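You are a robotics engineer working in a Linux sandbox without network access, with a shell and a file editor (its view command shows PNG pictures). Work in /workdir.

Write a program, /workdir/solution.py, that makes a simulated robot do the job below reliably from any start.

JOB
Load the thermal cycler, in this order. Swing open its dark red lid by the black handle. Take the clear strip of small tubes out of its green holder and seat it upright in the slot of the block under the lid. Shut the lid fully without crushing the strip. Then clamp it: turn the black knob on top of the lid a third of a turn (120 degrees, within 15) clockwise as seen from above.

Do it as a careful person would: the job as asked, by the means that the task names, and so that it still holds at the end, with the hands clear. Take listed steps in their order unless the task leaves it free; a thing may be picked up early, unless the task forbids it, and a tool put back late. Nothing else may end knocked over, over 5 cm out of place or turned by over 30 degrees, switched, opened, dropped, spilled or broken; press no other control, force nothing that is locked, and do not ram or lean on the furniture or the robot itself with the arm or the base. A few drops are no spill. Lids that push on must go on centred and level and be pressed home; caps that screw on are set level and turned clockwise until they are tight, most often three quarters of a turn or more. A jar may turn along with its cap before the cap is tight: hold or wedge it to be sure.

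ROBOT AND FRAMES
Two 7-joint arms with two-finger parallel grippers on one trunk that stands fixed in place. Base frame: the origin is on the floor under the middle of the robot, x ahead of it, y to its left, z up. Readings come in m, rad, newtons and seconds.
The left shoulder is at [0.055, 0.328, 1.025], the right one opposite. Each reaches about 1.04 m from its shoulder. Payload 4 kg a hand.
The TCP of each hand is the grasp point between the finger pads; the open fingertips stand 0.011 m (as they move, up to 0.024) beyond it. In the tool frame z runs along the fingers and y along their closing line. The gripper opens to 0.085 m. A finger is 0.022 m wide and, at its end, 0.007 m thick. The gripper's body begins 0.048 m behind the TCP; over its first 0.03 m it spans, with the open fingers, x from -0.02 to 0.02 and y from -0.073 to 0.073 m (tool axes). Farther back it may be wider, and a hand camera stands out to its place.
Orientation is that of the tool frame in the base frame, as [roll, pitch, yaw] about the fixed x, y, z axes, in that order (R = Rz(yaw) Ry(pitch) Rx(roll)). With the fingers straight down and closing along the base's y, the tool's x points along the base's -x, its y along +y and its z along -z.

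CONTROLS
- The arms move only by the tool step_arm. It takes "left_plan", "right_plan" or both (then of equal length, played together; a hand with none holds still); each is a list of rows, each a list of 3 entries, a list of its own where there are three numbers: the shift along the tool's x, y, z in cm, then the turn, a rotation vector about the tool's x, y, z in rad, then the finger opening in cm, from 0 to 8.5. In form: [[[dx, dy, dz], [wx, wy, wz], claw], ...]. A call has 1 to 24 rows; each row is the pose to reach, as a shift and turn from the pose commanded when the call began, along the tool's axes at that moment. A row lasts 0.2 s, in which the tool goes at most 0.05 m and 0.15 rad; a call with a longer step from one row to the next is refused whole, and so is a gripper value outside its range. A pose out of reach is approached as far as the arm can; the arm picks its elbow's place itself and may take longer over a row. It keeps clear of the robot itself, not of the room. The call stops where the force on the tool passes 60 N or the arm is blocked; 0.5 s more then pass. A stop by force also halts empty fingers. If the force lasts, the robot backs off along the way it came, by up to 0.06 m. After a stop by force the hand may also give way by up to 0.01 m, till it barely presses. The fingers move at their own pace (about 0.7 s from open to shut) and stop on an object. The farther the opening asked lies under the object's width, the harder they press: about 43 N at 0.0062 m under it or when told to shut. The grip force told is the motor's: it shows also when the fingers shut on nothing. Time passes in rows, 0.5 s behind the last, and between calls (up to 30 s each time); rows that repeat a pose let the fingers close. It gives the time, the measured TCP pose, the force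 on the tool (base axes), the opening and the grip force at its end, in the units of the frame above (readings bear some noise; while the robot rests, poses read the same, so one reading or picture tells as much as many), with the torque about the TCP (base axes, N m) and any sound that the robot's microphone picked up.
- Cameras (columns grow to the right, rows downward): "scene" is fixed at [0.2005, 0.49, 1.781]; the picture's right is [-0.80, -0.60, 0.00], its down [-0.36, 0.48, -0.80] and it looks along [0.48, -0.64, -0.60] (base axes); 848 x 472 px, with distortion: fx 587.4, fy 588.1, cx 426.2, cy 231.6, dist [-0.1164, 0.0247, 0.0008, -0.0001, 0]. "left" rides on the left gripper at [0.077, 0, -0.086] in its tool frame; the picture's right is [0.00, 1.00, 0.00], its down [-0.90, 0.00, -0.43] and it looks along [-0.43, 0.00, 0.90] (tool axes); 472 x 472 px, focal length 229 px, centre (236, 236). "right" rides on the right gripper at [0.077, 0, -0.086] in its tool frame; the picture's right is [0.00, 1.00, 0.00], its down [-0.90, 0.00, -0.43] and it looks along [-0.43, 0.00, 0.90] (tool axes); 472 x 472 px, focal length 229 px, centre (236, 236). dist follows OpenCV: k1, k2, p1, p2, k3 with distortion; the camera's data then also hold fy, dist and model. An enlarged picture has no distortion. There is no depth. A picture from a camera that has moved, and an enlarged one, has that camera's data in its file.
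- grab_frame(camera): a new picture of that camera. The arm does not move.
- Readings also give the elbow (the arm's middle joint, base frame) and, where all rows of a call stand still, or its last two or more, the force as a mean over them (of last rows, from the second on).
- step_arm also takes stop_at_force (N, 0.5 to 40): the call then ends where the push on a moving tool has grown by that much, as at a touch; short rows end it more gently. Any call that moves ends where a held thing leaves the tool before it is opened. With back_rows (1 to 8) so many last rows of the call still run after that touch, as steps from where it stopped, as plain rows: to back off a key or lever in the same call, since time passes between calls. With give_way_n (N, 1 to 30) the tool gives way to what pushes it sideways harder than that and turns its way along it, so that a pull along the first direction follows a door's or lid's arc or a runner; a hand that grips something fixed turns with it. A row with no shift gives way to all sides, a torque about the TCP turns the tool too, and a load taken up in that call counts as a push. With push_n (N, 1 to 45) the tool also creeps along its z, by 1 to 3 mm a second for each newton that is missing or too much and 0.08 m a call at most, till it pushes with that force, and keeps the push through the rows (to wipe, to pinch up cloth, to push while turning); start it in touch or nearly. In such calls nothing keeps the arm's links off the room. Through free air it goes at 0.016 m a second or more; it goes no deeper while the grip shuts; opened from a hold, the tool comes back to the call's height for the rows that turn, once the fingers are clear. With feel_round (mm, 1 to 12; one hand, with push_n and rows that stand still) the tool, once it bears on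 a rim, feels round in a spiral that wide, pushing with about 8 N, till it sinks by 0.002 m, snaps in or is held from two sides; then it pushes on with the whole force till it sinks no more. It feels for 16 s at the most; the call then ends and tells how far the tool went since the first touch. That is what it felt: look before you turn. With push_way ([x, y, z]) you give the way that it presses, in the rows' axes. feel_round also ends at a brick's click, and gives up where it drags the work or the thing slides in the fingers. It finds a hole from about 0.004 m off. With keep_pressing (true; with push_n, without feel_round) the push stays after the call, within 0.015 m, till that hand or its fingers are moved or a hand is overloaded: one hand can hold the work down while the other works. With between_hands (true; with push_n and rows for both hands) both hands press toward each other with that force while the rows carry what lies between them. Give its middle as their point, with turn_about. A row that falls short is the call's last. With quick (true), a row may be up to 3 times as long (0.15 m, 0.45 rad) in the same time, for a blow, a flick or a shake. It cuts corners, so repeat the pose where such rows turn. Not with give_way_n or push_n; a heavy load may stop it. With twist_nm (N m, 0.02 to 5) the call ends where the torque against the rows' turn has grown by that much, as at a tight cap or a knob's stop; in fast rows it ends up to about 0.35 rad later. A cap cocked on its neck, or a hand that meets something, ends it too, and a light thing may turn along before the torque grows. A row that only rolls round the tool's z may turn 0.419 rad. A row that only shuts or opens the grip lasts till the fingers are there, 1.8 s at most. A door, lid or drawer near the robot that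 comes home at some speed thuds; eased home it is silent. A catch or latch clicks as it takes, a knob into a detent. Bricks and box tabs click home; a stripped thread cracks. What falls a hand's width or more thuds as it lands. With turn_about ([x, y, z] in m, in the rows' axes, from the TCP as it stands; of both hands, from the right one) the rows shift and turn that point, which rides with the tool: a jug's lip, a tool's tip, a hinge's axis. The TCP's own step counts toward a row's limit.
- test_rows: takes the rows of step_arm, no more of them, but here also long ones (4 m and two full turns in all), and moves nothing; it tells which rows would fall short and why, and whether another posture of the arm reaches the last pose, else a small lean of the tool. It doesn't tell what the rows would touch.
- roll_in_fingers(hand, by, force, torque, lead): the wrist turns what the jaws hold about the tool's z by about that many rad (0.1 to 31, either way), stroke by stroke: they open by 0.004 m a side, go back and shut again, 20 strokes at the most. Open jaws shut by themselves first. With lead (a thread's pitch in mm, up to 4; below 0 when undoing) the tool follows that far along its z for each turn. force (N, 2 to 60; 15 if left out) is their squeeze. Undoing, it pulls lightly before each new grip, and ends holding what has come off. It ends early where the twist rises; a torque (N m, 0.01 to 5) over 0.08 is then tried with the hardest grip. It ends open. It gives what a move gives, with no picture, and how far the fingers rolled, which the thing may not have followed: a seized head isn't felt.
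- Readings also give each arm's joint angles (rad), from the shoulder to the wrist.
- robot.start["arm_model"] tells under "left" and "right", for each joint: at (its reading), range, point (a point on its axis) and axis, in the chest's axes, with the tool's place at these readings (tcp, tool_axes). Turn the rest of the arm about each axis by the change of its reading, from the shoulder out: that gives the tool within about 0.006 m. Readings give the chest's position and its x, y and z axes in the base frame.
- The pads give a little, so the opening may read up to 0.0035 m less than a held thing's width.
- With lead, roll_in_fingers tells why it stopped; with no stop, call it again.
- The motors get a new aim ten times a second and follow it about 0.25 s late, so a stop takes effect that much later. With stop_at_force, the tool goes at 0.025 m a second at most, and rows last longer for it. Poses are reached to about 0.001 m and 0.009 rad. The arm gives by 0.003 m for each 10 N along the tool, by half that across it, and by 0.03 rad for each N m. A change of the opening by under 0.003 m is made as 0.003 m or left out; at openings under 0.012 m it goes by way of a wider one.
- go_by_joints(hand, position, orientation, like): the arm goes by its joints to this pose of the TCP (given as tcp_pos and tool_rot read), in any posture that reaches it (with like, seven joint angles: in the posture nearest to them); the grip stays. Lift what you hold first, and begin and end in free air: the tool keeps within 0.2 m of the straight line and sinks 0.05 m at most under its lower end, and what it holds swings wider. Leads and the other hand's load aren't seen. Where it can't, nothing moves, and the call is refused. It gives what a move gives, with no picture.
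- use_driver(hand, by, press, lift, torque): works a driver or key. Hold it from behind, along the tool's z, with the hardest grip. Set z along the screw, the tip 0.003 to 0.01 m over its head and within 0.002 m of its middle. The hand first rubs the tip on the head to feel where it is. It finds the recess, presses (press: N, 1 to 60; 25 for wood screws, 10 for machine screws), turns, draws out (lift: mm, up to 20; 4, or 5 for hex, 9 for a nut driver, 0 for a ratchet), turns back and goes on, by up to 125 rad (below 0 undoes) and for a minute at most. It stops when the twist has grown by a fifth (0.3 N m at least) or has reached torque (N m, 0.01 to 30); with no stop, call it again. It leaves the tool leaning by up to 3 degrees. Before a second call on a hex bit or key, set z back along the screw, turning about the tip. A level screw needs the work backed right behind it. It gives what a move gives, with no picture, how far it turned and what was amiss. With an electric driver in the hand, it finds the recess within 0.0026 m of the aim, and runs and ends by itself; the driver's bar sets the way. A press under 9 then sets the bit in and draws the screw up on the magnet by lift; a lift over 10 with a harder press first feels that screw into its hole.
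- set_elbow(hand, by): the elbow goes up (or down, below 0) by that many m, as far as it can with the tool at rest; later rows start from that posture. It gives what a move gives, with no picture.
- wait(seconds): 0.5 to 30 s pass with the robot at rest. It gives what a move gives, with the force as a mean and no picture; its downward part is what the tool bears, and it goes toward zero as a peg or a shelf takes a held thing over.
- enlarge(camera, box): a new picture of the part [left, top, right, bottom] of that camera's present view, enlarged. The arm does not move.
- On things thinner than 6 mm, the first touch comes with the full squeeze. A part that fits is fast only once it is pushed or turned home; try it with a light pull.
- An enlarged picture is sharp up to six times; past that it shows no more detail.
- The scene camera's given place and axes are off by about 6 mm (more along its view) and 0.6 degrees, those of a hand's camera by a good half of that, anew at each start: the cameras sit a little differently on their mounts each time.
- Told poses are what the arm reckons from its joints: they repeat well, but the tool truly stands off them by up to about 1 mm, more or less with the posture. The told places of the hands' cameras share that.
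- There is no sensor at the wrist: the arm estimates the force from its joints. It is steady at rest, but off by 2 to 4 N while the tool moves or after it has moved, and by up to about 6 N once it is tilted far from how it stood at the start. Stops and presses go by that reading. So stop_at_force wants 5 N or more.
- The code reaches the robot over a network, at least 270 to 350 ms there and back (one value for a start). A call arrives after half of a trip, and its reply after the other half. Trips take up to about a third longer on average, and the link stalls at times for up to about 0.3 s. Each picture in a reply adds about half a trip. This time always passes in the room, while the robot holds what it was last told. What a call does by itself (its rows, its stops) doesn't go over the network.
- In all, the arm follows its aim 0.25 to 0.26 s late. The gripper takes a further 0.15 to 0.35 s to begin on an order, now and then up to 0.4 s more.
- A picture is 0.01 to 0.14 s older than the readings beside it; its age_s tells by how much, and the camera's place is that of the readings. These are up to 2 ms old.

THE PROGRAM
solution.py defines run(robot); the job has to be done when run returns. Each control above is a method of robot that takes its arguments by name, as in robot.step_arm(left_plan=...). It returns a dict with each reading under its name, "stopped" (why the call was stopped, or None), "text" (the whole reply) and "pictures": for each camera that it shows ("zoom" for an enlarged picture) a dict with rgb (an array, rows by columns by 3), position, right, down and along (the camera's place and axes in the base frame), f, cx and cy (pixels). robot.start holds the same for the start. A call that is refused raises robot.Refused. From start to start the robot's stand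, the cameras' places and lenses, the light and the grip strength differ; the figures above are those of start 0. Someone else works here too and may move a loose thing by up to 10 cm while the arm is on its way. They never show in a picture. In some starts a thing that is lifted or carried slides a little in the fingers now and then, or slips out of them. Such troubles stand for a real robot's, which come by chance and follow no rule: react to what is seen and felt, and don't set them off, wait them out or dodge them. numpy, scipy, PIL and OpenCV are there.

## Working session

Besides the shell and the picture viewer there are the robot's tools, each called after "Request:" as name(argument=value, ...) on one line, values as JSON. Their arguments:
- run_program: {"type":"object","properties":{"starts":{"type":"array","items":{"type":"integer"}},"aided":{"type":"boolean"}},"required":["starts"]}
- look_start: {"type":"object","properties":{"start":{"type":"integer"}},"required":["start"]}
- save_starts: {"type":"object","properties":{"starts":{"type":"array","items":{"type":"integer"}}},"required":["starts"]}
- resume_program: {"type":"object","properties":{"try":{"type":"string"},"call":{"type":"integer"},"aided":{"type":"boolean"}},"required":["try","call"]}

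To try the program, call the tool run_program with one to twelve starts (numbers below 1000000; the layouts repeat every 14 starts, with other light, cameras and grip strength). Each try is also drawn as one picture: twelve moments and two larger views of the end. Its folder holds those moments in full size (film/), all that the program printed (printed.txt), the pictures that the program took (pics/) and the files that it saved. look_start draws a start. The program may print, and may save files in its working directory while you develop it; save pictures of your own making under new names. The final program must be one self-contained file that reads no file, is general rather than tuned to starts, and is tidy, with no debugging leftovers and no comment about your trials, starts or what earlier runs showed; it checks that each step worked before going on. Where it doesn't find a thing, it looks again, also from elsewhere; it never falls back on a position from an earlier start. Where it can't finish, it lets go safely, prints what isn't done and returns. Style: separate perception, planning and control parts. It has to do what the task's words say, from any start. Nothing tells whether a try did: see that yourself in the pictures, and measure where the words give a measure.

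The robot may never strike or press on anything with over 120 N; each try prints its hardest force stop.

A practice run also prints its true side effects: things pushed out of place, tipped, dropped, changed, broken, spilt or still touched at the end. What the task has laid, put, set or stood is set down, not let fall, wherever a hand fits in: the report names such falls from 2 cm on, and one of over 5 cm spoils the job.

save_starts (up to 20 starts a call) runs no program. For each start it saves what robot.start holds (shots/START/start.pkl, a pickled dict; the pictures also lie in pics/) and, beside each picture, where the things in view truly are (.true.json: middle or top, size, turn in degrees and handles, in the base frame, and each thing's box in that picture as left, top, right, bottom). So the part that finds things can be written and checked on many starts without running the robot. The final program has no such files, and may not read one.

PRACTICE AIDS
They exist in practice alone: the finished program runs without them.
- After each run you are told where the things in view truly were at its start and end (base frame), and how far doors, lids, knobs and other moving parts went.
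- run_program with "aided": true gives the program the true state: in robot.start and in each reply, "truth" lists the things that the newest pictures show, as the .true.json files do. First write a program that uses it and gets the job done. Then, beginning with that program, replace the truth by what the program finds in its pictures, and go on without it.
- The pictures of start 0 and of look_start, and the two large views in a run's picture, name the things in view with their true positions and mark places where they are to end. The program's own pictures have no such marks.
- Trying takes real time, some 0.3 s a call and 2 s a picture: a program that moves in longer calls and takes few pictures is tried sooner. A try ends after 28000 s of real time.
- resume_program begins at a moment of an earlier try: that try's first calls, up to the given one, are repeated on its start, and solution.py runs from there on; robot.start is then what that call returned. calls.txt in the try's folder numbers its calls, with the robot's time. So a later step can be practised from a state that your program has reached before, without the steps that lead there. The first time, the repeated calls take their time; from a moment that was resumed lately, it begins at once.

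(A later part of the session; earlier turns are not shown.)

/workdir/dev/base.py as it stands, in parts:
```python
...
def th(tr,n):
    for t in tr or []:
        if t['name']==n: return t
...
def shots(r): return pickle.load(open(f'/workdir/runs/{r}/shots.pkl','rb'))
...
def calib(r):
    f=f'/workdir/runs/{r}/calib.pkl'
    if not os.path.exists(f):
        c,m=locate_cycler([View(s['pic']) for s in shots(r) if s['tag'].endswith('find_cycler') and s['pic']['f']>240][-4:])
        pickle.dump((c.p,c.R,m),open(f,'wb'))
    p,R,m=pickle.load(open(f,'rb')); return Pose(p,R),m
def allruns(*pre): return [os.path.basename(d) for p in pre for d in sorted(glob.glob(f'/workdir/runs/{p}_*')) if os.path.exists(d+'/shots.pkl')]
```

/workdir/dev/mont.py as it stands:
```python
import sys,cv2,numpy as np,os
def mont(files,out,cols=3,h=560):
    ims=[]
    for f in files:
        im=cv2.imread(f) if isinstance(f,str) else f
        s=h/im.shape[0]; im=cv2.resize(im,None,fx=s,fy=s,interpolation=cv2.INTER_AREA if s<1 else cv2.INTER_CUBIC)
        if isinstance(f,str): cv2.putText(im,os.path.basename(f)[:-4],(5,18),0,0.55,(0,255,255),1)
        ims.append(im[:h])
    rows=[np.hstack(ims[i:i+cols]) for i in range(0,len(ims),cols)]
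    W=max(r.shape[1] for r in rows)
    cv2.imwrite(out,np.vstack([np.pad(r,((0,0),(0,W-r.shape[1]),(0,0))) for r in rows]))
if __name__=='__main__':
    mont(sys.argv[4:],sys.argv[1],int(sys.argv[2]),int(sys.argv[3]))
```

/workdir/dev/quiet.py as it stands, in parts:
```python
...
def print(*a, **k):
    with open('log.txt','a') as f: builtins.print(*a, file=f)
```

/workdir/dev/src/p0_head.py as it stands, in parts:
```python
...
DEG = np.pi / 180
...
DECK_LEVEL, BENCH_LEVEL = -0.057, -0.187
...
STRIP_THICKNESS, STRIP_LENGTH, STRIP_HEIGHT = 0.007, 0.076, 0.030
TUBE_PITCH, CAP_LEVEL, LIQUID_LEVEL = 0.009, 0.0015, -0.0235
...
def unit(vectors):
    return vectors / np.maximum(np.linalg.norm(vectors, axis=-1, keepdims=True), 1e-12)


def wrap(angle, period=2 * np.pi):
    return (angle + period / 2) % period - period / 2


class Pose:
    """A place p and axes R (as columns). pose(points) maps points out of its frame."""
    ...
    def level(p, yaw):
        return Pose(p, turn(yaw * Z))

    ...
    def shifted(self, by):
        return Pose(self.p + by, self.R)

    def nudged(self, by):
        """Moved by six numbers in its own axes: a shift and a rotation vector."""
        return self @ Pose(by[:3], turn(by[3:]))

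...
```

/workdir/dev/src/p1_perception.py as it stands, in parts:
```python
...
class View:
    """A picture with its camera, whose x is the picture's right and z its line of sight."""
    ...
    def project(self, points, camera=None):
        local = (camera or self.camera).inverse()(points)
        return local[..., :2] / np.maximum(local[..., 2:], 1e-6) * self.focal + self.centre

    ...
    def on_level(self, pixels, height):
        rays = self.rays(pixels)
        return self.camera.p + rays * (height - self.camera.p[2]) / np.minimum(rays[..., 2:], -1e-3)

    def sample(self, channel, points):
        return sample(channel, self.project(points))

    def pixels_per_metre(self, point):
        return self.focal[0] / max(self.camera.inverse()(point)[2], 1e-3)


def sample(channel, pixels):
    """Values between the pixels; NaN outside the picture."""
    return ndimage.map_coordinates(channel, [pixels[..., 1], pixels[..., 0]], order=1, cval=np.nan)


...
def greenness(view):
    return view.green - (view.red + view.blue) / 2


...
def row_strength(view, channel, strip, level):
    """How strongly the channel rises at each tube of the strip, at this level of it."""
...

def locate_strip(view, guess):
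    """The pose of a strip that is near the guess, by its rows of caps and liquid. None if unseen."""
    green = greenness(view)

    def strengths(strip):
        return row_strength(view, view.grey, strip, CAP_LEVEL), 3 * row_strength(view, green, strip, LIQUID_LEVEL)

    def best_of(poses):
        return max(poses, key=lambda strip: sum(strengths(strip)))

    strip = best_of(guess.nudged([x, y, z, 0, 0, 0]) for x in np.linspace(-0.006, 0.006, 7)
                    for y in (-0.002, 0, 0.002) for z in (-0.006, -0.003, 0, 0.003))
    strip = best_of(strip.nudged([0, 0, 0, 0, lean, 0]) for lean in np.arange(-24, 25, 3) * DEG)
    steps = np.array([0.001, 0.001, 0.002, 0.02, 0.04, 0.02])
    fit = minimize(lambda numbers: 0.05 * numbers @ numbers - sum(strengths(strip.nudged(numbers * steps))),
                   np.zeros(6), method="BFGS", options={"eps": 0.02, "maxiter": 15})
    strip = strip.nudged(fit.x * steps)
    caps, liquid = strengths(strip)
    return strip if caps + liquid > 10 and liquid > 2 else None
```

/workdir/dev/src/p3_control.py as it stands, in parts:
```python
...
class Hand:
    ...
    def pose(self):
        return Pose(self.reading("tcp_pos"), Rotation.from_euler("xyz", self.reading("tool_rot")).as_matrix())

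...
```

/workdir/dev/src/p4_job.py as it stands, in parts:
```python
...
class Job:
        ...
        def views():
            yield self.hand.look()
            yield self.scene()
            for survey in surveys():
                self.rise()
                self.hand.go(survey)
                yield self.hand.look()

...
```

View /workdir/my/a.png

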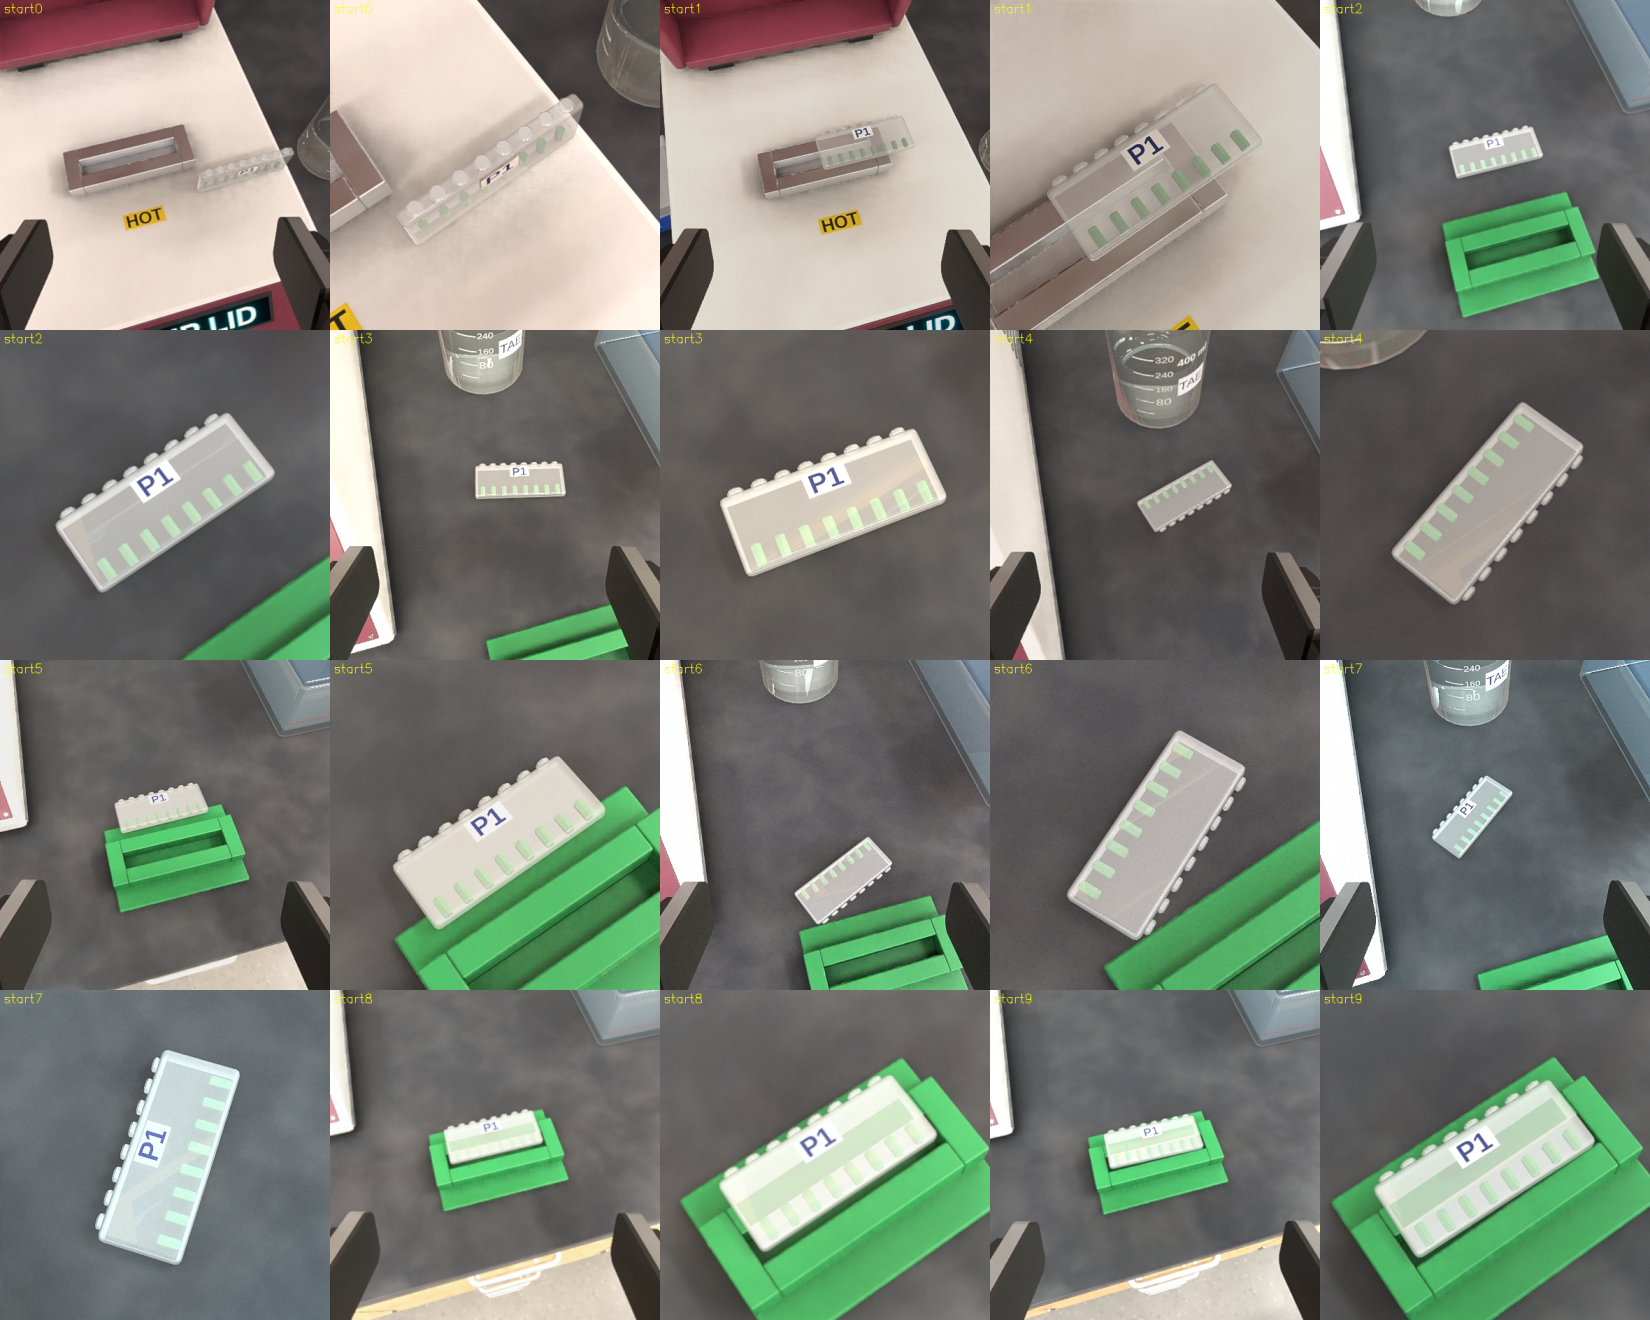

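```bash
cd /workdir/dev; grep -h -A3 DROP ../runs/009_start6/log.txt | cut -c1-150; cat >> src/p1_perception.py <<'EOF'

def find_tube_row(view, around, radius):
    """A level row of eight green spots near a point: a pose with y along it. None if there is none."""
    green, steps = np.minimum(greenness(view), 40), np.arange(-radius, radius, 0.001)
    grid = np.stack(np.meshgrid(steps, steps, [0], indexing="ij"), axis=-1)[:, :, 0]
    best, row = 1.5, None
    for yaw in np.arange(-90, 90, 4) * DEG:
        frame = Pose.level(around, yaw)
        flat = cv2.GaussianBlur(np.nan_to_num(view.sample(green, frame(grid)), nan=40), (0, 0), 0.8, sigmaY=1.5)
        gaps = (flat + np.roll(flat, 1, axis=1)) / 2
        spots = flat - np.maximum(np.roll(gaps, 4, axis=1), np.roll(gaps, -5, axis=1))
        tubes = np.sort([np.roll(spots, 9 * k - 31, axis=1) for k in range(8)], axis=0)
        score = (tubes[2] + tubes[:6].mean(axis=0))[:, 36:-36] / 2
        i, j = np.unravel_index(np.argmax(score), score.shape)
        if score[i, j] > best:
            best, row = score[i, j], frame @ Pose(grid[i, j + 36])
    return row


def edge_strength(view, strip):
    """How plainly the outline of the strip's box shows, be it lighter or darker than what is behind."""
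    corners = [[x * STRIP_THICKNESS / 2, y * STRIP_LENGTH / 2, -z * STRIP_HEIGHT]
               for x in (-1, 1) for y in (-1, 1) for z in (0, 1)]
    hull = cv2.convexHull(view.project(strip(corners)).astype(np.float32))[:, 0]
    reach, total = 0.001 * view.pixels_per_metre(strip.p), 0
    for start, end in zip(hull, np.roll(hull, 1, axis=0)):
        line, normal = np.linspace(start, end, 20), unit(end - start)[::-1] * [1, -1]
        step = sample(view.grey, line + reach * normal) - sample(view.grey, line - reach * normal)
        total += np.minimum(np.abs(np.nan_to_num(step)), 20).mean() * np.linalg.norm(end - start)
    return total / cv2.arcLength(hull, True)


def locate_fallen_strip(views, row):
    """The pose of a strip in any attitude, from close views and a rough row of its liquid. Or None."""
    greens = [greenness(view) for view in views]

    def liquid(pose):
        return np.mean([row_strength(view, green, pose, 0) for view, green in zip(views, greens)])

    def outline(strip):
        return sum(edge_strength(view, strip) + 0.2 * min(row_strength(view, view.grey, strip, CAP_LEVEL), 20)
                   for view in views)

    row = max((row.nudged([x, y, 0, 0, 0, yaw]).shifted(depth * unit(row.p - views[0].camera.p))
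               for depth in np.arange(-0.024, 0.025, 0.003) for x in (-0.004, 0, 0.004)
               for y in (-0.003, 0, 0.003) for yaw in (-0.04, 0.04)), key=liquid)
    row = refined(row, lambda pose: 3 * liquid(pose))
    if liquid(row) < 1.5:
        return None
    return max((row.nudged([0, shift, 0, 0, lean, 0]) @ Pose(-LIQUID_LEVEL * Z)
                for shift in (-TUBE_PITCH, 0, TUBE_PITCH) for lean in np.arange(-120, 121, 3) * DEG), key=outline)

EOF
python - <<'EOF'
s=open('src/p1_perception.py').read()
s=s.replace('''    steps = np.array([0.001, 0.001, 0.002, 0.02, 0.04, 0.02])
    fit = minimize(lambda numbers: 0.05 * numbers @ numbers - sum(strengths(strip.nudged(numbers * steps))),
                   np.zeros(6), method="BFGS", options={"eps": 0.02, "maxiter": 15})
    strip = strip.nudged(fit.x * steps)
''','''    strip = refined(strip, lambda strip: sum(strengths(strip)))
''')
s=s.replace('''def locate_strip(view''','''def refined(pose, score):
    """The pose nearby at which the score peaks."""
    steps = np.array([0.001, 0.001, 0.002, 0.02, 0.04, 0.02])
    fit = minimize(lambda numbers: 0.05 * numbers @ numbers - score(pose.nudged(numbers * steps)),
                   np.zeros(6), method="BFGS", options={"eps": 0.02, "maxiter": 15})
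    return pose.nudged(fit.x * steps)


def locate_strip(view''')
open('src/p1_perception.py','w').write(s)
EOF
cat > t_fall.py <<'EOF'
from base import *
def box(v,strip,im):
    C=strip([[x*.0035,y*.038,-z*.03] for x in (-1,1) for y in (-1,1) for z in (0,1)]); U=v.project(C)
    for i in range(8):
        for b in (1,2,4):
            if not i&b: cv2.line(im,tuple(U[i].round().astype(int).tolist()),tuple(U[i|b].round().astype(int).tolist()),(0,0,255) if not (i&1 or b==1) else (0,255,255),1)
    return im
if __name__=='__main__':
  ims=[]
  for r in allruns('009'):
    c,m=calib(r); S=shots(r); t=th(S[-1]['truth'],'reaction tube strip'); tc=np.array(t['centre'])
    lvl=c.p[2]+(DECK_LEVEL if tc[2]>1 else BENCH_LEVEL)+0.008
    v=View(S[-3]['pic'],m); t0=time.time()
    row=find_tube_row(v,v.on_level([236,236],lvl),0.16); t1=time.time()
    if row is None: print(r,'no row'); continue
    V=[View(s['pic'],m) for s in S[-2:]]
    st=locate_fallen_strip(V,row); t2=time.time()
    if st is None: print(r,'no strip',(row.p-tc)*1000); continue
    print(r,(row.p-tc)*1000,'err',(st(-0.015*Z)-tc)*1000,'y',st.R[:,1],'up',st.R[:,2],'tilt',round(np.arccos(st.R[2,2])/DEG),t['tilt'],'yaw',round(wrap(st.yaw-(t['yaw']+90)*DEG,np.pi)/DEG,1),round(t1-t0,1),round(t2-t1,1))
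    ims.append(box(V[0],st,S[-2]['pic']['rgb'][:,:,::-1].copy()))
  mont(ims,'../my/a.png',5,330)
EOF
python t_fall.py
```

```text
##### DROP in call 1 row 7 of 8
38 _load/carry l t73 [ 670.7 -139.7 1055.5] F [ 2.1 -2.9 -2.5] Tz 0.07 w 72.4 0.0 stopped in row 5 (left hand): th
39 _load/rise l t75 [ 670.2 -139.2 1117.1] F [ 2.5 -4.  -2.5] Tz 0.37 w 85.2 0.1 
40 _load l t76 [ 575.4 -114.3 1050.1] F [ 2.2 -2.5 -0.3] Tz 0.14 w 85.2 0.0 
009_start0 [ 0.75  1.68 -7.46] err [1.19 1.18 0.82] y [-0.01  1.   -0.01] up [-0.05  0.01  1.  ] tilt 3 0 yaw -0.4 0.6 0.6
009_start1 [-7.37 -2.35 -9.19] err [-1.58 -0.06  2.22] y [-0.01  1.    0.01] up [1.   0.01 0.  ] tilt 90 90 yaw 0.4 0.7 0.6
009_start2 [-9.94  0.59  6.21] err [-0.33 -0.92  2.78] y [-0.  1. -0.] up [1. 0. 0.] tilt 90 90 yaw 0.1 0.7 0.6
009_start3 [-9.51  4.26  6.07] err [-0.24  0.61  2.21] y [0.23 0.97 0.  ] up [ 0.97 -0.23  0.  ] tilt 90 90 yaw -0.1 0.6 0.6
009_start4 [6.93 5.06 5.13] err [ 0.83  1.08 -2.22] y [-0.28  0.96 -0.01] up [-0.91 -0.27 -0.31] tilt 108 90 yaw -0.7 0.7 0.6
009_start5 [-10.13   0.21   2.21] err [-2.43  0.07  1.25] y [-0.01  1.   -0.  ] up [ 0.98  0.01 -0.21] tilt 102 97 yaw -0.3 0.8 0.6
009_start6 [6.36 4.24 5.41] err [ 0.64  0.1  -0.45] y [-0.4   0.92 -0.01] up [-0.91 -0.4  -0.1 ] tilt 96 90 yaw 0.4 0.6 0.6
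009_start7 [-7.89 -3.57  8.09] err [0.83 0.11 4.45] y [-0.61  0.79  0.01] up [ 0.79  0.61 -0.05] tilt 93 90 yaw 0.4 0.6 0.6
009_start8 [-4.   -1.24 -9.14] err [ 0.1  -0.44  2.36] y [ 0.  1. -0.] up [ 0.98 -0.    0.21] tilt 78 90 yaw -0.2 0.7 0.6
009_start9 [-4.23 -0.43 -9.46] err [-0.39  0.12  1.43] y [0.02 1.   0.01] up [ 1.   -0.02  0.  ] tilt 90 90 yaw 1.1 0.7 0.6
```

```bash
cd /workdir/dev; ls; wc -l src/*; cat src/p0_head.py src/p2_planning.py
```

```text
base.py
build.sh
e1.py
e2.py
e3.py
e4.py
e5.py
hook.py
kin.py
lg
lib0.py
mont.py
mounts.pkl
pic.py
quiet.py
rec.py
shots.py
src
t.py
t_all.py
t_comb.py
t_crop.py
t_cyc.py
t_dims.py
t_fall.py
t_hdims.py
t_lid.py
   95 src/p0_head.py
  398 src/p1_perception.py
   78 src/p2_planning.py
   75 src/p3_control.py
  276 src/p4_job.py
  922 total
"""Load a thermal cycler: open its lid, seat the tube strip, shut the lid, turn the clamp knob.

The left hand does the work. Lengths are in m, angles in rad and forces in N. Each thing has
a frame of its own, with x away from its front, y to its left and z up.
"""
import cv2
import numpy as np
from scipy import ndimage
from scipy.optimize import least_squares, minimize
from scipy.spatial.transform import Rotation

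X, Y, Z = np.eye(3)
DEG = np.pi / 180

# The cycler, from the foot of the knob on its shut lid.
KNOB_RADIUS, KNOB_HEIGHT = 0.0234, 0.0226
HANDLE = np.array([-0.1374, 0.0, -0.0215])
HANDLE_RADIUS, HANDLE_HALF_WIDTH = 0.0043, 0.045
HINGE = np.array([0.116, 0.0, -0.051])
BLOCK_TOP = np.array([-0.010, 0.0, -0.043])
DECK_LEVEL, BENCH_LEVEL = -0.057, -0.187

# The block and the holder, each from the top of the rim round its slot.
BLOCK_HALF = np.array([0.0175, 0.051])
SLOT_DEPTH = 0.011
HOLDER_HALF, HOLDER_HEIGHT = np.array([0.0346, 0.0518]), 0.015

# The strip, from the middle of its top. Its eight tubes have pale caps and hold a green liquid.
STRIP_THICKNESS, STRIP_LENGTH, STRIP_HEIGHT = 0.007, 0.076, 0.030
TUBE_PITCH, CAP_LEVEL, LIQUID_LEVEL = 0.009, 0.0015, -0.0235


class Unfinished(Exception):
    """The job cannot go on."""


# ------------------------------------------------------------------------------ geometry

def turn(vector):
    return Rotation.from_rotvec(np.asarray(vector, float)).as_matrix()


def unit(vectors):
    return vectors / np.maximum(np.linalg.norm(vectors, axis=-1, keepdims=True), 1e-12)


def wrap(angle, period=2 * np.pi):
    return (angle + period / 2) % period - period / 2


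class Pose:
    """A place p and axes R (as columns). pose(points) maps points out of its frame."""

    def __init__(self, p=(0, 0, 0), R=np.eye(3)):
        self.p, self.R = np.array(p, float), np.array(R, float)

    @staticmethod
    def level(p, yaw):
        return Pose(p, turn(yaw * Z))

    def __call__(self, points):
        return np.asarray(points, float) @ self.R.T + self.p

    def __matmul__(self, other):
        return Pose(self(other.p), self.R @ other.R)

    def inverse(self):
        return Pose(-self.R.T @ self.p, self.R.T)

    def shifted(self, by):
        return Pose(self.p + by, self.R)

    def nudged(self, by):
        """Moved by six numbers in its own axes: a shift and a rotation vector."""
        return self @ Pose(by[:3], turn(by[3:]))

    def way_to(self, other):
        """The six numbers that nudge this pose onto the other."""
        step = self.inverse() @ other
        return np.r_[step.p, Rotation.from_matrix(step.R).as_rotvec()]

    @property
    def yaw(self):
        return np.arctan2(-self.R[0, 1], self.R[1, 1])


def lid_pose(cycler, angle):
    return cycler @ Pose(HINGE, turn(angle * Y)) @ Pose(-HINGE)



def seated_in(slot):
    """The pose of a strip that stands on the floor of this slot."""
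    return slot @ Pose((STRIP_HEIGHT - SLOT_DEPTH) * Z)


# ------------------------------------------------------------------------------ planning

LID_OPEN, KNOB_TURN = 76 * DEG, 120 * DEG
GRIP_PITCH = 30 * DEG
RIGHT_PARKING = np.array([0.30, -0.55, 1.18])
LEFT_ELBOW_OUT = [-1.87, -0.31, -2.18, 1.4, 0.06, 0.83, -0.45]
LEFT_SHOULDER = np.array([0.055, 0.328, 1.025])


def tool_axes(pitch, heading=0.0, roll=0.0):
    """Fingers pointing down by pitch. With no roll they close sideways and the camera is on top."""
    return turn(heading * Z) @ turn((np.pi / 2 + pitch) * Y) @ turn((np.pi + roll) * Z)


def backed(tool, distance):
    return tool @ Pose(-distance * Z)


def between(start, end, stride):
    """Poses on the straight way from start to end, at most stride and 0.12 rad apart."""
    way = start.way_to(end)
    count = max(1, int(np.ceil(max(np.linalg.norm(way[:3]) / stride, np.linalg.norm(way[3:]) / 0.12))))
    return [start.nudged(way * k / count) for k in range(1, count + 1)]


def turned_away(thing):
    """A thing that looks the same from both sides, with its x pointing away from the shoulder."""
    return thing if thing.R[:2, 0] @ (thing.p - LEFT_SHOULDER)[:2] > 0 else thing @ Pose.level([0, 0, 0], np.pi)


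def surveys():
    """High poses from which the hand camera covers the bench."""
    return [Pose([0.55, y, 1.30], tool_axes(35 * DEG, heading * DEG))
            for y, heading in ((0.15, 0), (0.0, -25), (-0.15, -35), (0.35, 15))]


def lid_views(knob, mount):
    """Poses round the shut lid that differ enough to tell how the camera sits on the hand."""
    poses = []
    for pitch, heading, roll, distance in ((35, 15, 0, 0.26), (35, -35, 0, 0.26), (45, -10, -75, 0.28), (40, 0, 90, 0.28)):
        axes = tool_axes(pitch * DEG, heading * DEG, roll * DEG)
        poses.append(Pose(knob - 0.04 * X - axes @ mount(distance * Z), axes))
    return poses


def looking_at(point, heading, back, up):
    return Pose.level(point, heading) @ Pose([-back, 0, up], tool_axes(GRIP_PITCH))


def handle_grip(cycler, angle):
    """One finger over the handle and one under it. The bar rolls between them as the lid swings."""
    axes = cycler.R @ tool_axes(15 * DEG - 0.2 * angle, 0, np.pi / 2)
    return backed(Pose(lid_pose(cycler, angle)(HANDLE), axes), 0.006)


def lid_swing(cycler, start, end):
    count = int(np.clip(abs(end - start) / (0.5 * DEG), 1, 24))
    return [handle_grip(cycler, angle) for angle in np.linspace(start, end, count + 1)[1:]]


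def strip_grip(strip):
    """The fingers on the ends of an upright strip, their tips just clear of the rim round it."""
    return strip @ Pose([-0.001, 0, 0.0005], tool_axes(GRIP_PITCH))


def carry_route(cycler, tool, held):
    """Low over the bench, up beside the cycler, well away from the bench's edge and the controls."""
    x, y, z = cycler.inverse()((tool @ held).p)
    lane = np.copysign(0.22, y)
    places = [[x, lane, z]] if abs(y) < abs(lane) else []
    places.append([-0.10, lane, 0.01])
    return [cycler @ Pose(place) @ held.inverse() for place in places]


def knob_grip(knob, heading):
    return Pose.level(knob, heading) @ Pose([-0.006, 0, 0.0255], tool_axes(28 * DEG))
```

```bash
cd /workdir/dev; cat src/p3_control.py src/p4_job.py
```

```text
# ------------------------------------------------------------------------------- control

OPEN = 0.085


class Hand:
    """One arm with its gripper and camera."""

    def __init__(self, robot, side):
        self.robot, self.side, self.reply = robot, side, robot.start
        self.claw = OPEN
        self.lens = View(robot.start["pictures"][side])
        self.mount = self.pose.inverse() @ self.lens.told
        self.mount_error = np.zeros(6)

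    def reading(self, name):
        return self.reply[f"{self.side}_{name}"]

    @property
    def pose(self):
        return Pose(self.reading("tcp_pos"), Rotation.from_euler("xyz", self.reading("tool_rot")).as_matrix())

    def is_at(self, pose):
        way = self.pose.way_to(pose)
        return np.linalg.norm(way[:3]) < 0.012 and np.linalg.norm(way[3:]) < 0.08

    def holds(self, width):
        return self.reading("gripper_force") > 5 and abs(self.reading("gripper_width") - width) < 0.004

    def step(self, ways, **stops):
        plan = [[(100 * way[:3]).tolist(), way[3:].tolist(), 100 * self.claw] for way in ways]
        self.reply = self.robot.step_arm(**{f"{self.side}_plan": plan}, **stops)

    def follow(self, poses, stride=0.04, **stops):
        """Move through the poses. False if the arm was stopped or fell short."""
        rows = [row for start, end in zip([self.pose] + poses, poses) for row in between(start, end, stride)]
        for first in range(0, len(rows), 24):
            part = rows[first:first + 24]
            self.step([self.pose.way_to(row) for row in part], **stops)
            if self.reply["stopped"] or not self.is_at(part[-1]):
                return False
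        return True

    def go(self, *poses, claw=None, stride=0.04):
        """Move through free air, with the fingers going to a new opening on the way."""
        self.claw = self.claw if claw is None else claw
        if not self.follow(list(poses), stride):
            raise Unfinished(self.reply["stopped"] or "the arm could not reach a pose")

    def feel_to(self, pose, force, stride=0.01):
        """Move gently. False if something was touched first."""
        return self.follow([pose], stride, stop_at_force=force)

    def swing_to(self, pose, posture):
        self.reply = self.robot.go_by_joints(hand=self.side, position=pose.p.tolist(), like=list(posture),
                                             orientation=Rotation.from_matrix(pose.R).as_euler("xyz").tolist())
        if self.reply["stopped"]:
            raise Unfinished(self.reply["stopped"])

    def set_claw(self, opening):
        self.claw = opening
        self.step([np.zeros(6)])

    def look(self, point=None, radius=None):
        """The camera's whole view, or the part of it round a point, enlarged."""
        if point is None:
            return View(self.robot.grab_frame(camera=self.side)["pictures"][self.side], self.mount_error)
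        self.lens.camera = (self.pose @ self.mount).nudged(self.mount_error)
        size = min(self.lens.grey.shape)
        half = int(np.clip(radius * self.lens.pixels_per_metre(point), size / 12, size / 2))
        u, v = np.clip(self.lens.project(point), half, size - half).astype(int).tolist()
        reply = self.robot.enlarge(camera=self.side, box=[u - half, v - half, u + half, v + half])
        return View(reply["pictures"]["zoom"], self.mount_error)


# ----------------------------------------------------------------------------------- job

class Job:
    """The steps of the job. Each looks, acts and checks its result, or raises Unfinished."""

    def __init__(self, robot):
        self.robot = robot
        self.hand = Hand(robot, "left")
        self.cycler = self.block = self.holder = None
        self.held = None

    @property
    def bench(self):
        return self.cycler.p[2] + BENCH_LEVEL

    def scene(self):
        return View(self.robot.grab_frame(camera="scene")["pictures"]["scene"])

    def rise(self):
        """Straight up, to where the hand is clear of all but the open lid."""
        lack = self.cycler.p[2] + 0.02 - self.hand.pose.p[2]
        if lack > 0.01:
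            self.hand.go(self.hand.pose.shifted(lack * Z))

    def find_cycler(self):
        hand, right = self.hand, Hand(self.robot, "right")
        right.go(Pose(RIGHT_PARKING, right.pose.R))
        hand.swing_to(surveys()[0], LEFT_ELBOW_OUT)
        for survey in surveys() * 2:
            if not hand.is_at(survey):
                hand.go(survey)
            knob = find_knob(hand.look())
            if knob is None:
                continue
            views = []
            for pose in lid_views(knob, hand.mount):
                hand.go(pose)
                views.append(hand.look(knob - 0.04 * X, 0.135))
            found = locate_cycler(views)
            if found:
                self.cycler, hand.mount_error = found
                return
        raise Unfinished("the cycler was not found")

    # The lid

    def see_lid(self, expected):
        for angle in (expected, LID_OPEN / 2, LID_OPEN, 0):
            self.hand.go(backed(handle_grip(self.cycler, angle), 0.10), claw=0.028)
            measured = measure_lid(self.hand.look(lid_pose(self.cycler, angle)(HANDLE), 0.09), self.cycler)
            if measured is not None:
                return measured
        raise Unfinished("the lid's handle was not found")

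    def swing_lid(self, start, end):
        """Take the handle, swing the lid, let go and tell how far it then stands open."""
        hand, cycler = self.hand, self.cycler
        grip = handle_grip(cycler, start)
        hand.go(backed(grip, 0.04))
        hand.feel_to(grip, 10)
        hand.set_claw(0.004)
        if hand.holds(2 * HANDLE_RADIUS):
            near = max(end, min(start, 4 * DEG))
            if hand.follow(lid_swing(cycler, start, near)) and end < near:
                hand.follow(lid_swing(cycler, near, end), stop_at_force=15)
        hand.set_claw(0.028)
        hand.go(backed(hand.pose, 0.04), stride=0.02)
        return self.see_lid(max(end, 0))

    def open_lid(self):
        angle = self.see_lid(0)
        for _ in range(3):
            angle = self.swing_lid(angle, LID_OPEN)
            if angle > LID_OPEN - 6 * DEG:
                return
        raise Unfinished("the lid does not stay open")

    def shut_lid(self):
        angle = self.see_lid(LID_OPEN)
        for _ in range(3):
            angle = self.swing_lid(angle, -1.5 * DEG)
            if angle < 0.8 * DEG:
                return
        raise Unfinished("the lid does not shut under a gentle push")

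    # The strip

    def find_block(self):
        slot = self.cycler(BLOCK_TOP)
        for heading, back, up in ((0, 0.08, 0.10), (-20, 0.06, 0.07), (20, 0.10, 0.12)):
            self.hand.go(looking_at(slot, self.cycler.yaw + heading * DEG, back, up), claw=OPEN)
            block = locate_block(self.hand.look(slot, 0.075), self.cycler)
            if block:
                return block
        raise Unfinished("the block was not found")

    def see_holder_near(self, point):
        """The holder's pose if it is whole in view from over this point, else None."""
        self.rise()
        self.hand.go(looking_at(np.r_[point[:2], self.bench], 0, 0.05, 0.20), claw=OPEN)
        for guess, whole in green_patches(self.hand.look(), self.bench):
            holder = whole and locate_holder(self.hand.look(guess.p, 0.085), guess)
            if holder:
                return turned_away(holder)
        return None

    def find_holder(self):
        def views():
            yield self.hand.look()
            yield self.scene()
            for survey in surveys():
                self.rise()
                self.hand.go(survey)
                yield self.hand.look()

        for view in views():
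            for patch, _ in green_patches(view, self.bench)[:2]:
                holder = self.see_holder_near(patch.p)
                if holder:
                    return holder
        raise Unfinished("the green holder was not found")

    def strip_in_holder(self):
        """Go close over the holder, which may have been moved meanwhile. The strip's pose, or None."""
        for _ in range(5):
            self.holder = self.holder or self.find_holder()
            self.hand.go(strip_grip(seated_in(self.holder)).shifted(0.045 * Z), claw=OPEN)
            view = self.hand.look(self.holder.p, 0.075)
            expected, self.holder = self.holder, locate_holder(view, self.holder)
            if self.holder is None:
                self.holder = self.see_holder_near(expected.p)
            elif np.linalg.norm(self.holder.p - expected.p) < 0.004:
                return locate_strip(view, seated_in(self.holder))
        raise Unfinished("the green holder does not stay in one place")

    def see_held(self):
        """Whether the strip is in the fingers. If so, note how it sits there now."""
        hand = self.hand
        if hand.holds(STRIP_LENGTH):
            expected = hand.pose @ self.held
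            strip = locate_strip(hand.look(expected.p, 0.06), expected)
            if strip:
                slide = expected.way_to(strip)
                if abs(slide[4]) < 7 * DEG:
                    slide[3:] /= 2  # Glints on the clear strip blur small turns.
                self.held = self.held.nudged(slide)
            return True
        self.held = None
        return False

    def pick_up(self, strip):
        """Take an upright strip by its ends and lift it clear of its slot."""
        hand, grip = self.hand, strip_grip(strip)
        hand.go(grip.shifted(0.03 * Z), claw=OPEN)
        seen = hand.feel_to(grip, 6) and locate_strip(hand.look(strip.p, 0.06), strip)
        if seen and np.linalg.norm(seen.p - strip.p) < 0.003:
            hand.set_claw(STRIP_LENGTH - 0.004)
            self.held = hand.pose.inverse() @ strip
        hand.follow([hand.pose.shifted(0.03 * Z)], stride=0.01)
        return self.held is not None and self.see_held()

    def carry(self, poses):
        self.hand.follow(poses, stride=0.03)
        if not self.see_held():
            return False
        if not self.hand.is_at(poses[-1]):
            raise Unfinished(self.hand.reply["stopped"] or "the arm could not carry the strip on")
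        return True

    def stand_in(self, slot):
        """Lower the held strip to the floor of a slot and let go. False if it is lost on the way."""
        hand, goal = self.hand, seated_in(slot)

        def holding_at(aside, height):
            return goal @ Pose([aside, 0, height]) @ self.held.inverse()

        for aside in (0, 0.002, -0.002, 0.004, -0.004):
            if not self.carry([holding_at(aside, 0.02)]):
                return False
            hand.follow([holding_at(aside, 0.015)])
            hand.feel_to(holding_at(aside, -0.003), 6, stride=0.002)
            if goal.inverse()((hand.pose @ self.held).p)[2] < 0.004:
                hand.set_claw(OPEN)
                self.held = None
                hand.go(hand.pose.shifted(0.04 * Z), stride=0.01)
                return True
        raise Unfinished("the strip does not go into the slot")

    def strip_on_block(self):
        """The pose of a strip that stands in the block's slot or on its rim, or None."""
        for back, up in ((0.0, 0.06), (0.03, 0.08)):
            self.hand.go(looking_at(self.block.p, self.block.yaw, back, up), claw=OPEN)
            view = self.hand.look(self.block.p, 0.07)
            for height in (0, SLOT_DEPTH):
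                strip = locate_strip(view, seated_in(self.block).shifted(height * Z))
                if strip:
                    return strip
        return None

    def is_seated(self, strip):
        off = np.abs(seated_in(self.block).way_to(strip))
        return np.all(off < [0.006, 0.004, 0.005, 3 * DEG, 10 * DEG, 6 * DEG])

    def load_strip(self):
        self.block = self.find_block()
        self.hand.go(self.hand.pose.shifted(-0.12 * self.cycler.R[:, 0]))
        for _ in range(4):
            strip = self.strip_in_holder()
            if strip is None:
                raise Unfinished("the strip is not in its holder")
            if not self.pick_up(strip):
                continue
            over_slot = seated_in(self.block).shifted(0.03 * Z)
            if (self.carry(carry_route(self.cycler, self.hand.pose, self.held))
                    and self.carry([over_slot @ self.held.inverse()]) and self.stand_in(self.block)):
                strip = self.strip_on_block()
                if strip and self.is_seated(strip):
                    return
            self.rise()
            self.hand.look()
            self.scene()
            raise Unfinished("the strip is lost")
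        raise Unfinished("the strip could not be seated")

    # The knob

    def see_knob(self):
        for heading, back, up in ((0, 0.03, 0.075), (-25, 0.06, 0.09), (15, 0.08, 0.12)):
            self.hand.go(looking_at(self.cycler.p, self.cycler.yaw + heading * DEG, back, up), claw=0.065)
            knob = measure_knob(self.hand.look(self.cycler.p, 0.06), self.cycler)
            if knob:
                return knob
        raise Unfinished("the knob's pointer was not found")

    def clamp_lid(self):
        hand = self.hand
        hand.go(hand.pose.shifted(0.08 * Z))
        first = knob = self.see_knob()
        for stroke in range(6):
            rest = wrap(KNOB_TURN - (first.yaw - knob.yaw))
            if abs(rest) < 5 * DEG or stroke == 5:
                break
            start = self.cycler.yaw + 15 * DEG
            headings = np.linspace(start, start - np.clip(rest - 1.5 * DEG, -15 * DEG, 62 * DEG), 15)
            grips = [knob_grip(self.cycler.p, heading) for heading in headings]
            hand.go(grips[0].shifted(0.03 * Z))
            hand.feel_to(grips[0], 8)
            hand.set_claw(2 * KNOB_RADIUS - 0.009)
            if hand.holds(2 * KNOB_RADIUS):
                hand.follow(grips[1:])
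            hand.set_claw(0.065)
            hand.go(hand.pose.shifted(0.035 * Z), stride=0.02)
            knob = self.see_knob()
        if abs(rest) > 12 * DEG:
            raise Unfinished(f"the knob is {rest / DEG:.0f} degrees short of its third of a turn")

    def withdraw(self):
        self.hand.go(self.hand.pose.shifted(0.03 * Z - 0.15 * X))

    def let_go(self):
        self.hand.set_claw(OPEN)


def run(robot):
    job = Job(robot)
    steps = [("find the cycler", job.find_cycler), ("open the lid", job.open_lid), ("seat the strip", job.load_strip),
             ("shut the lid", job.shut_lid), ("turn the knob", job.clamp_lid), ("clear the hand", job.withdraw)]
    for done, (_, step) in enumerate(steps):
        try:
            step()
        except (Unfinished, robot.Refused) as reason:
            print(f"Stopped: {reason}. Not done: {', '.join(name for name, _ in steps[done:])}.")
            job.let_go()
            return
    print("The strip is seated, and the lid is shut and clamped.")
```

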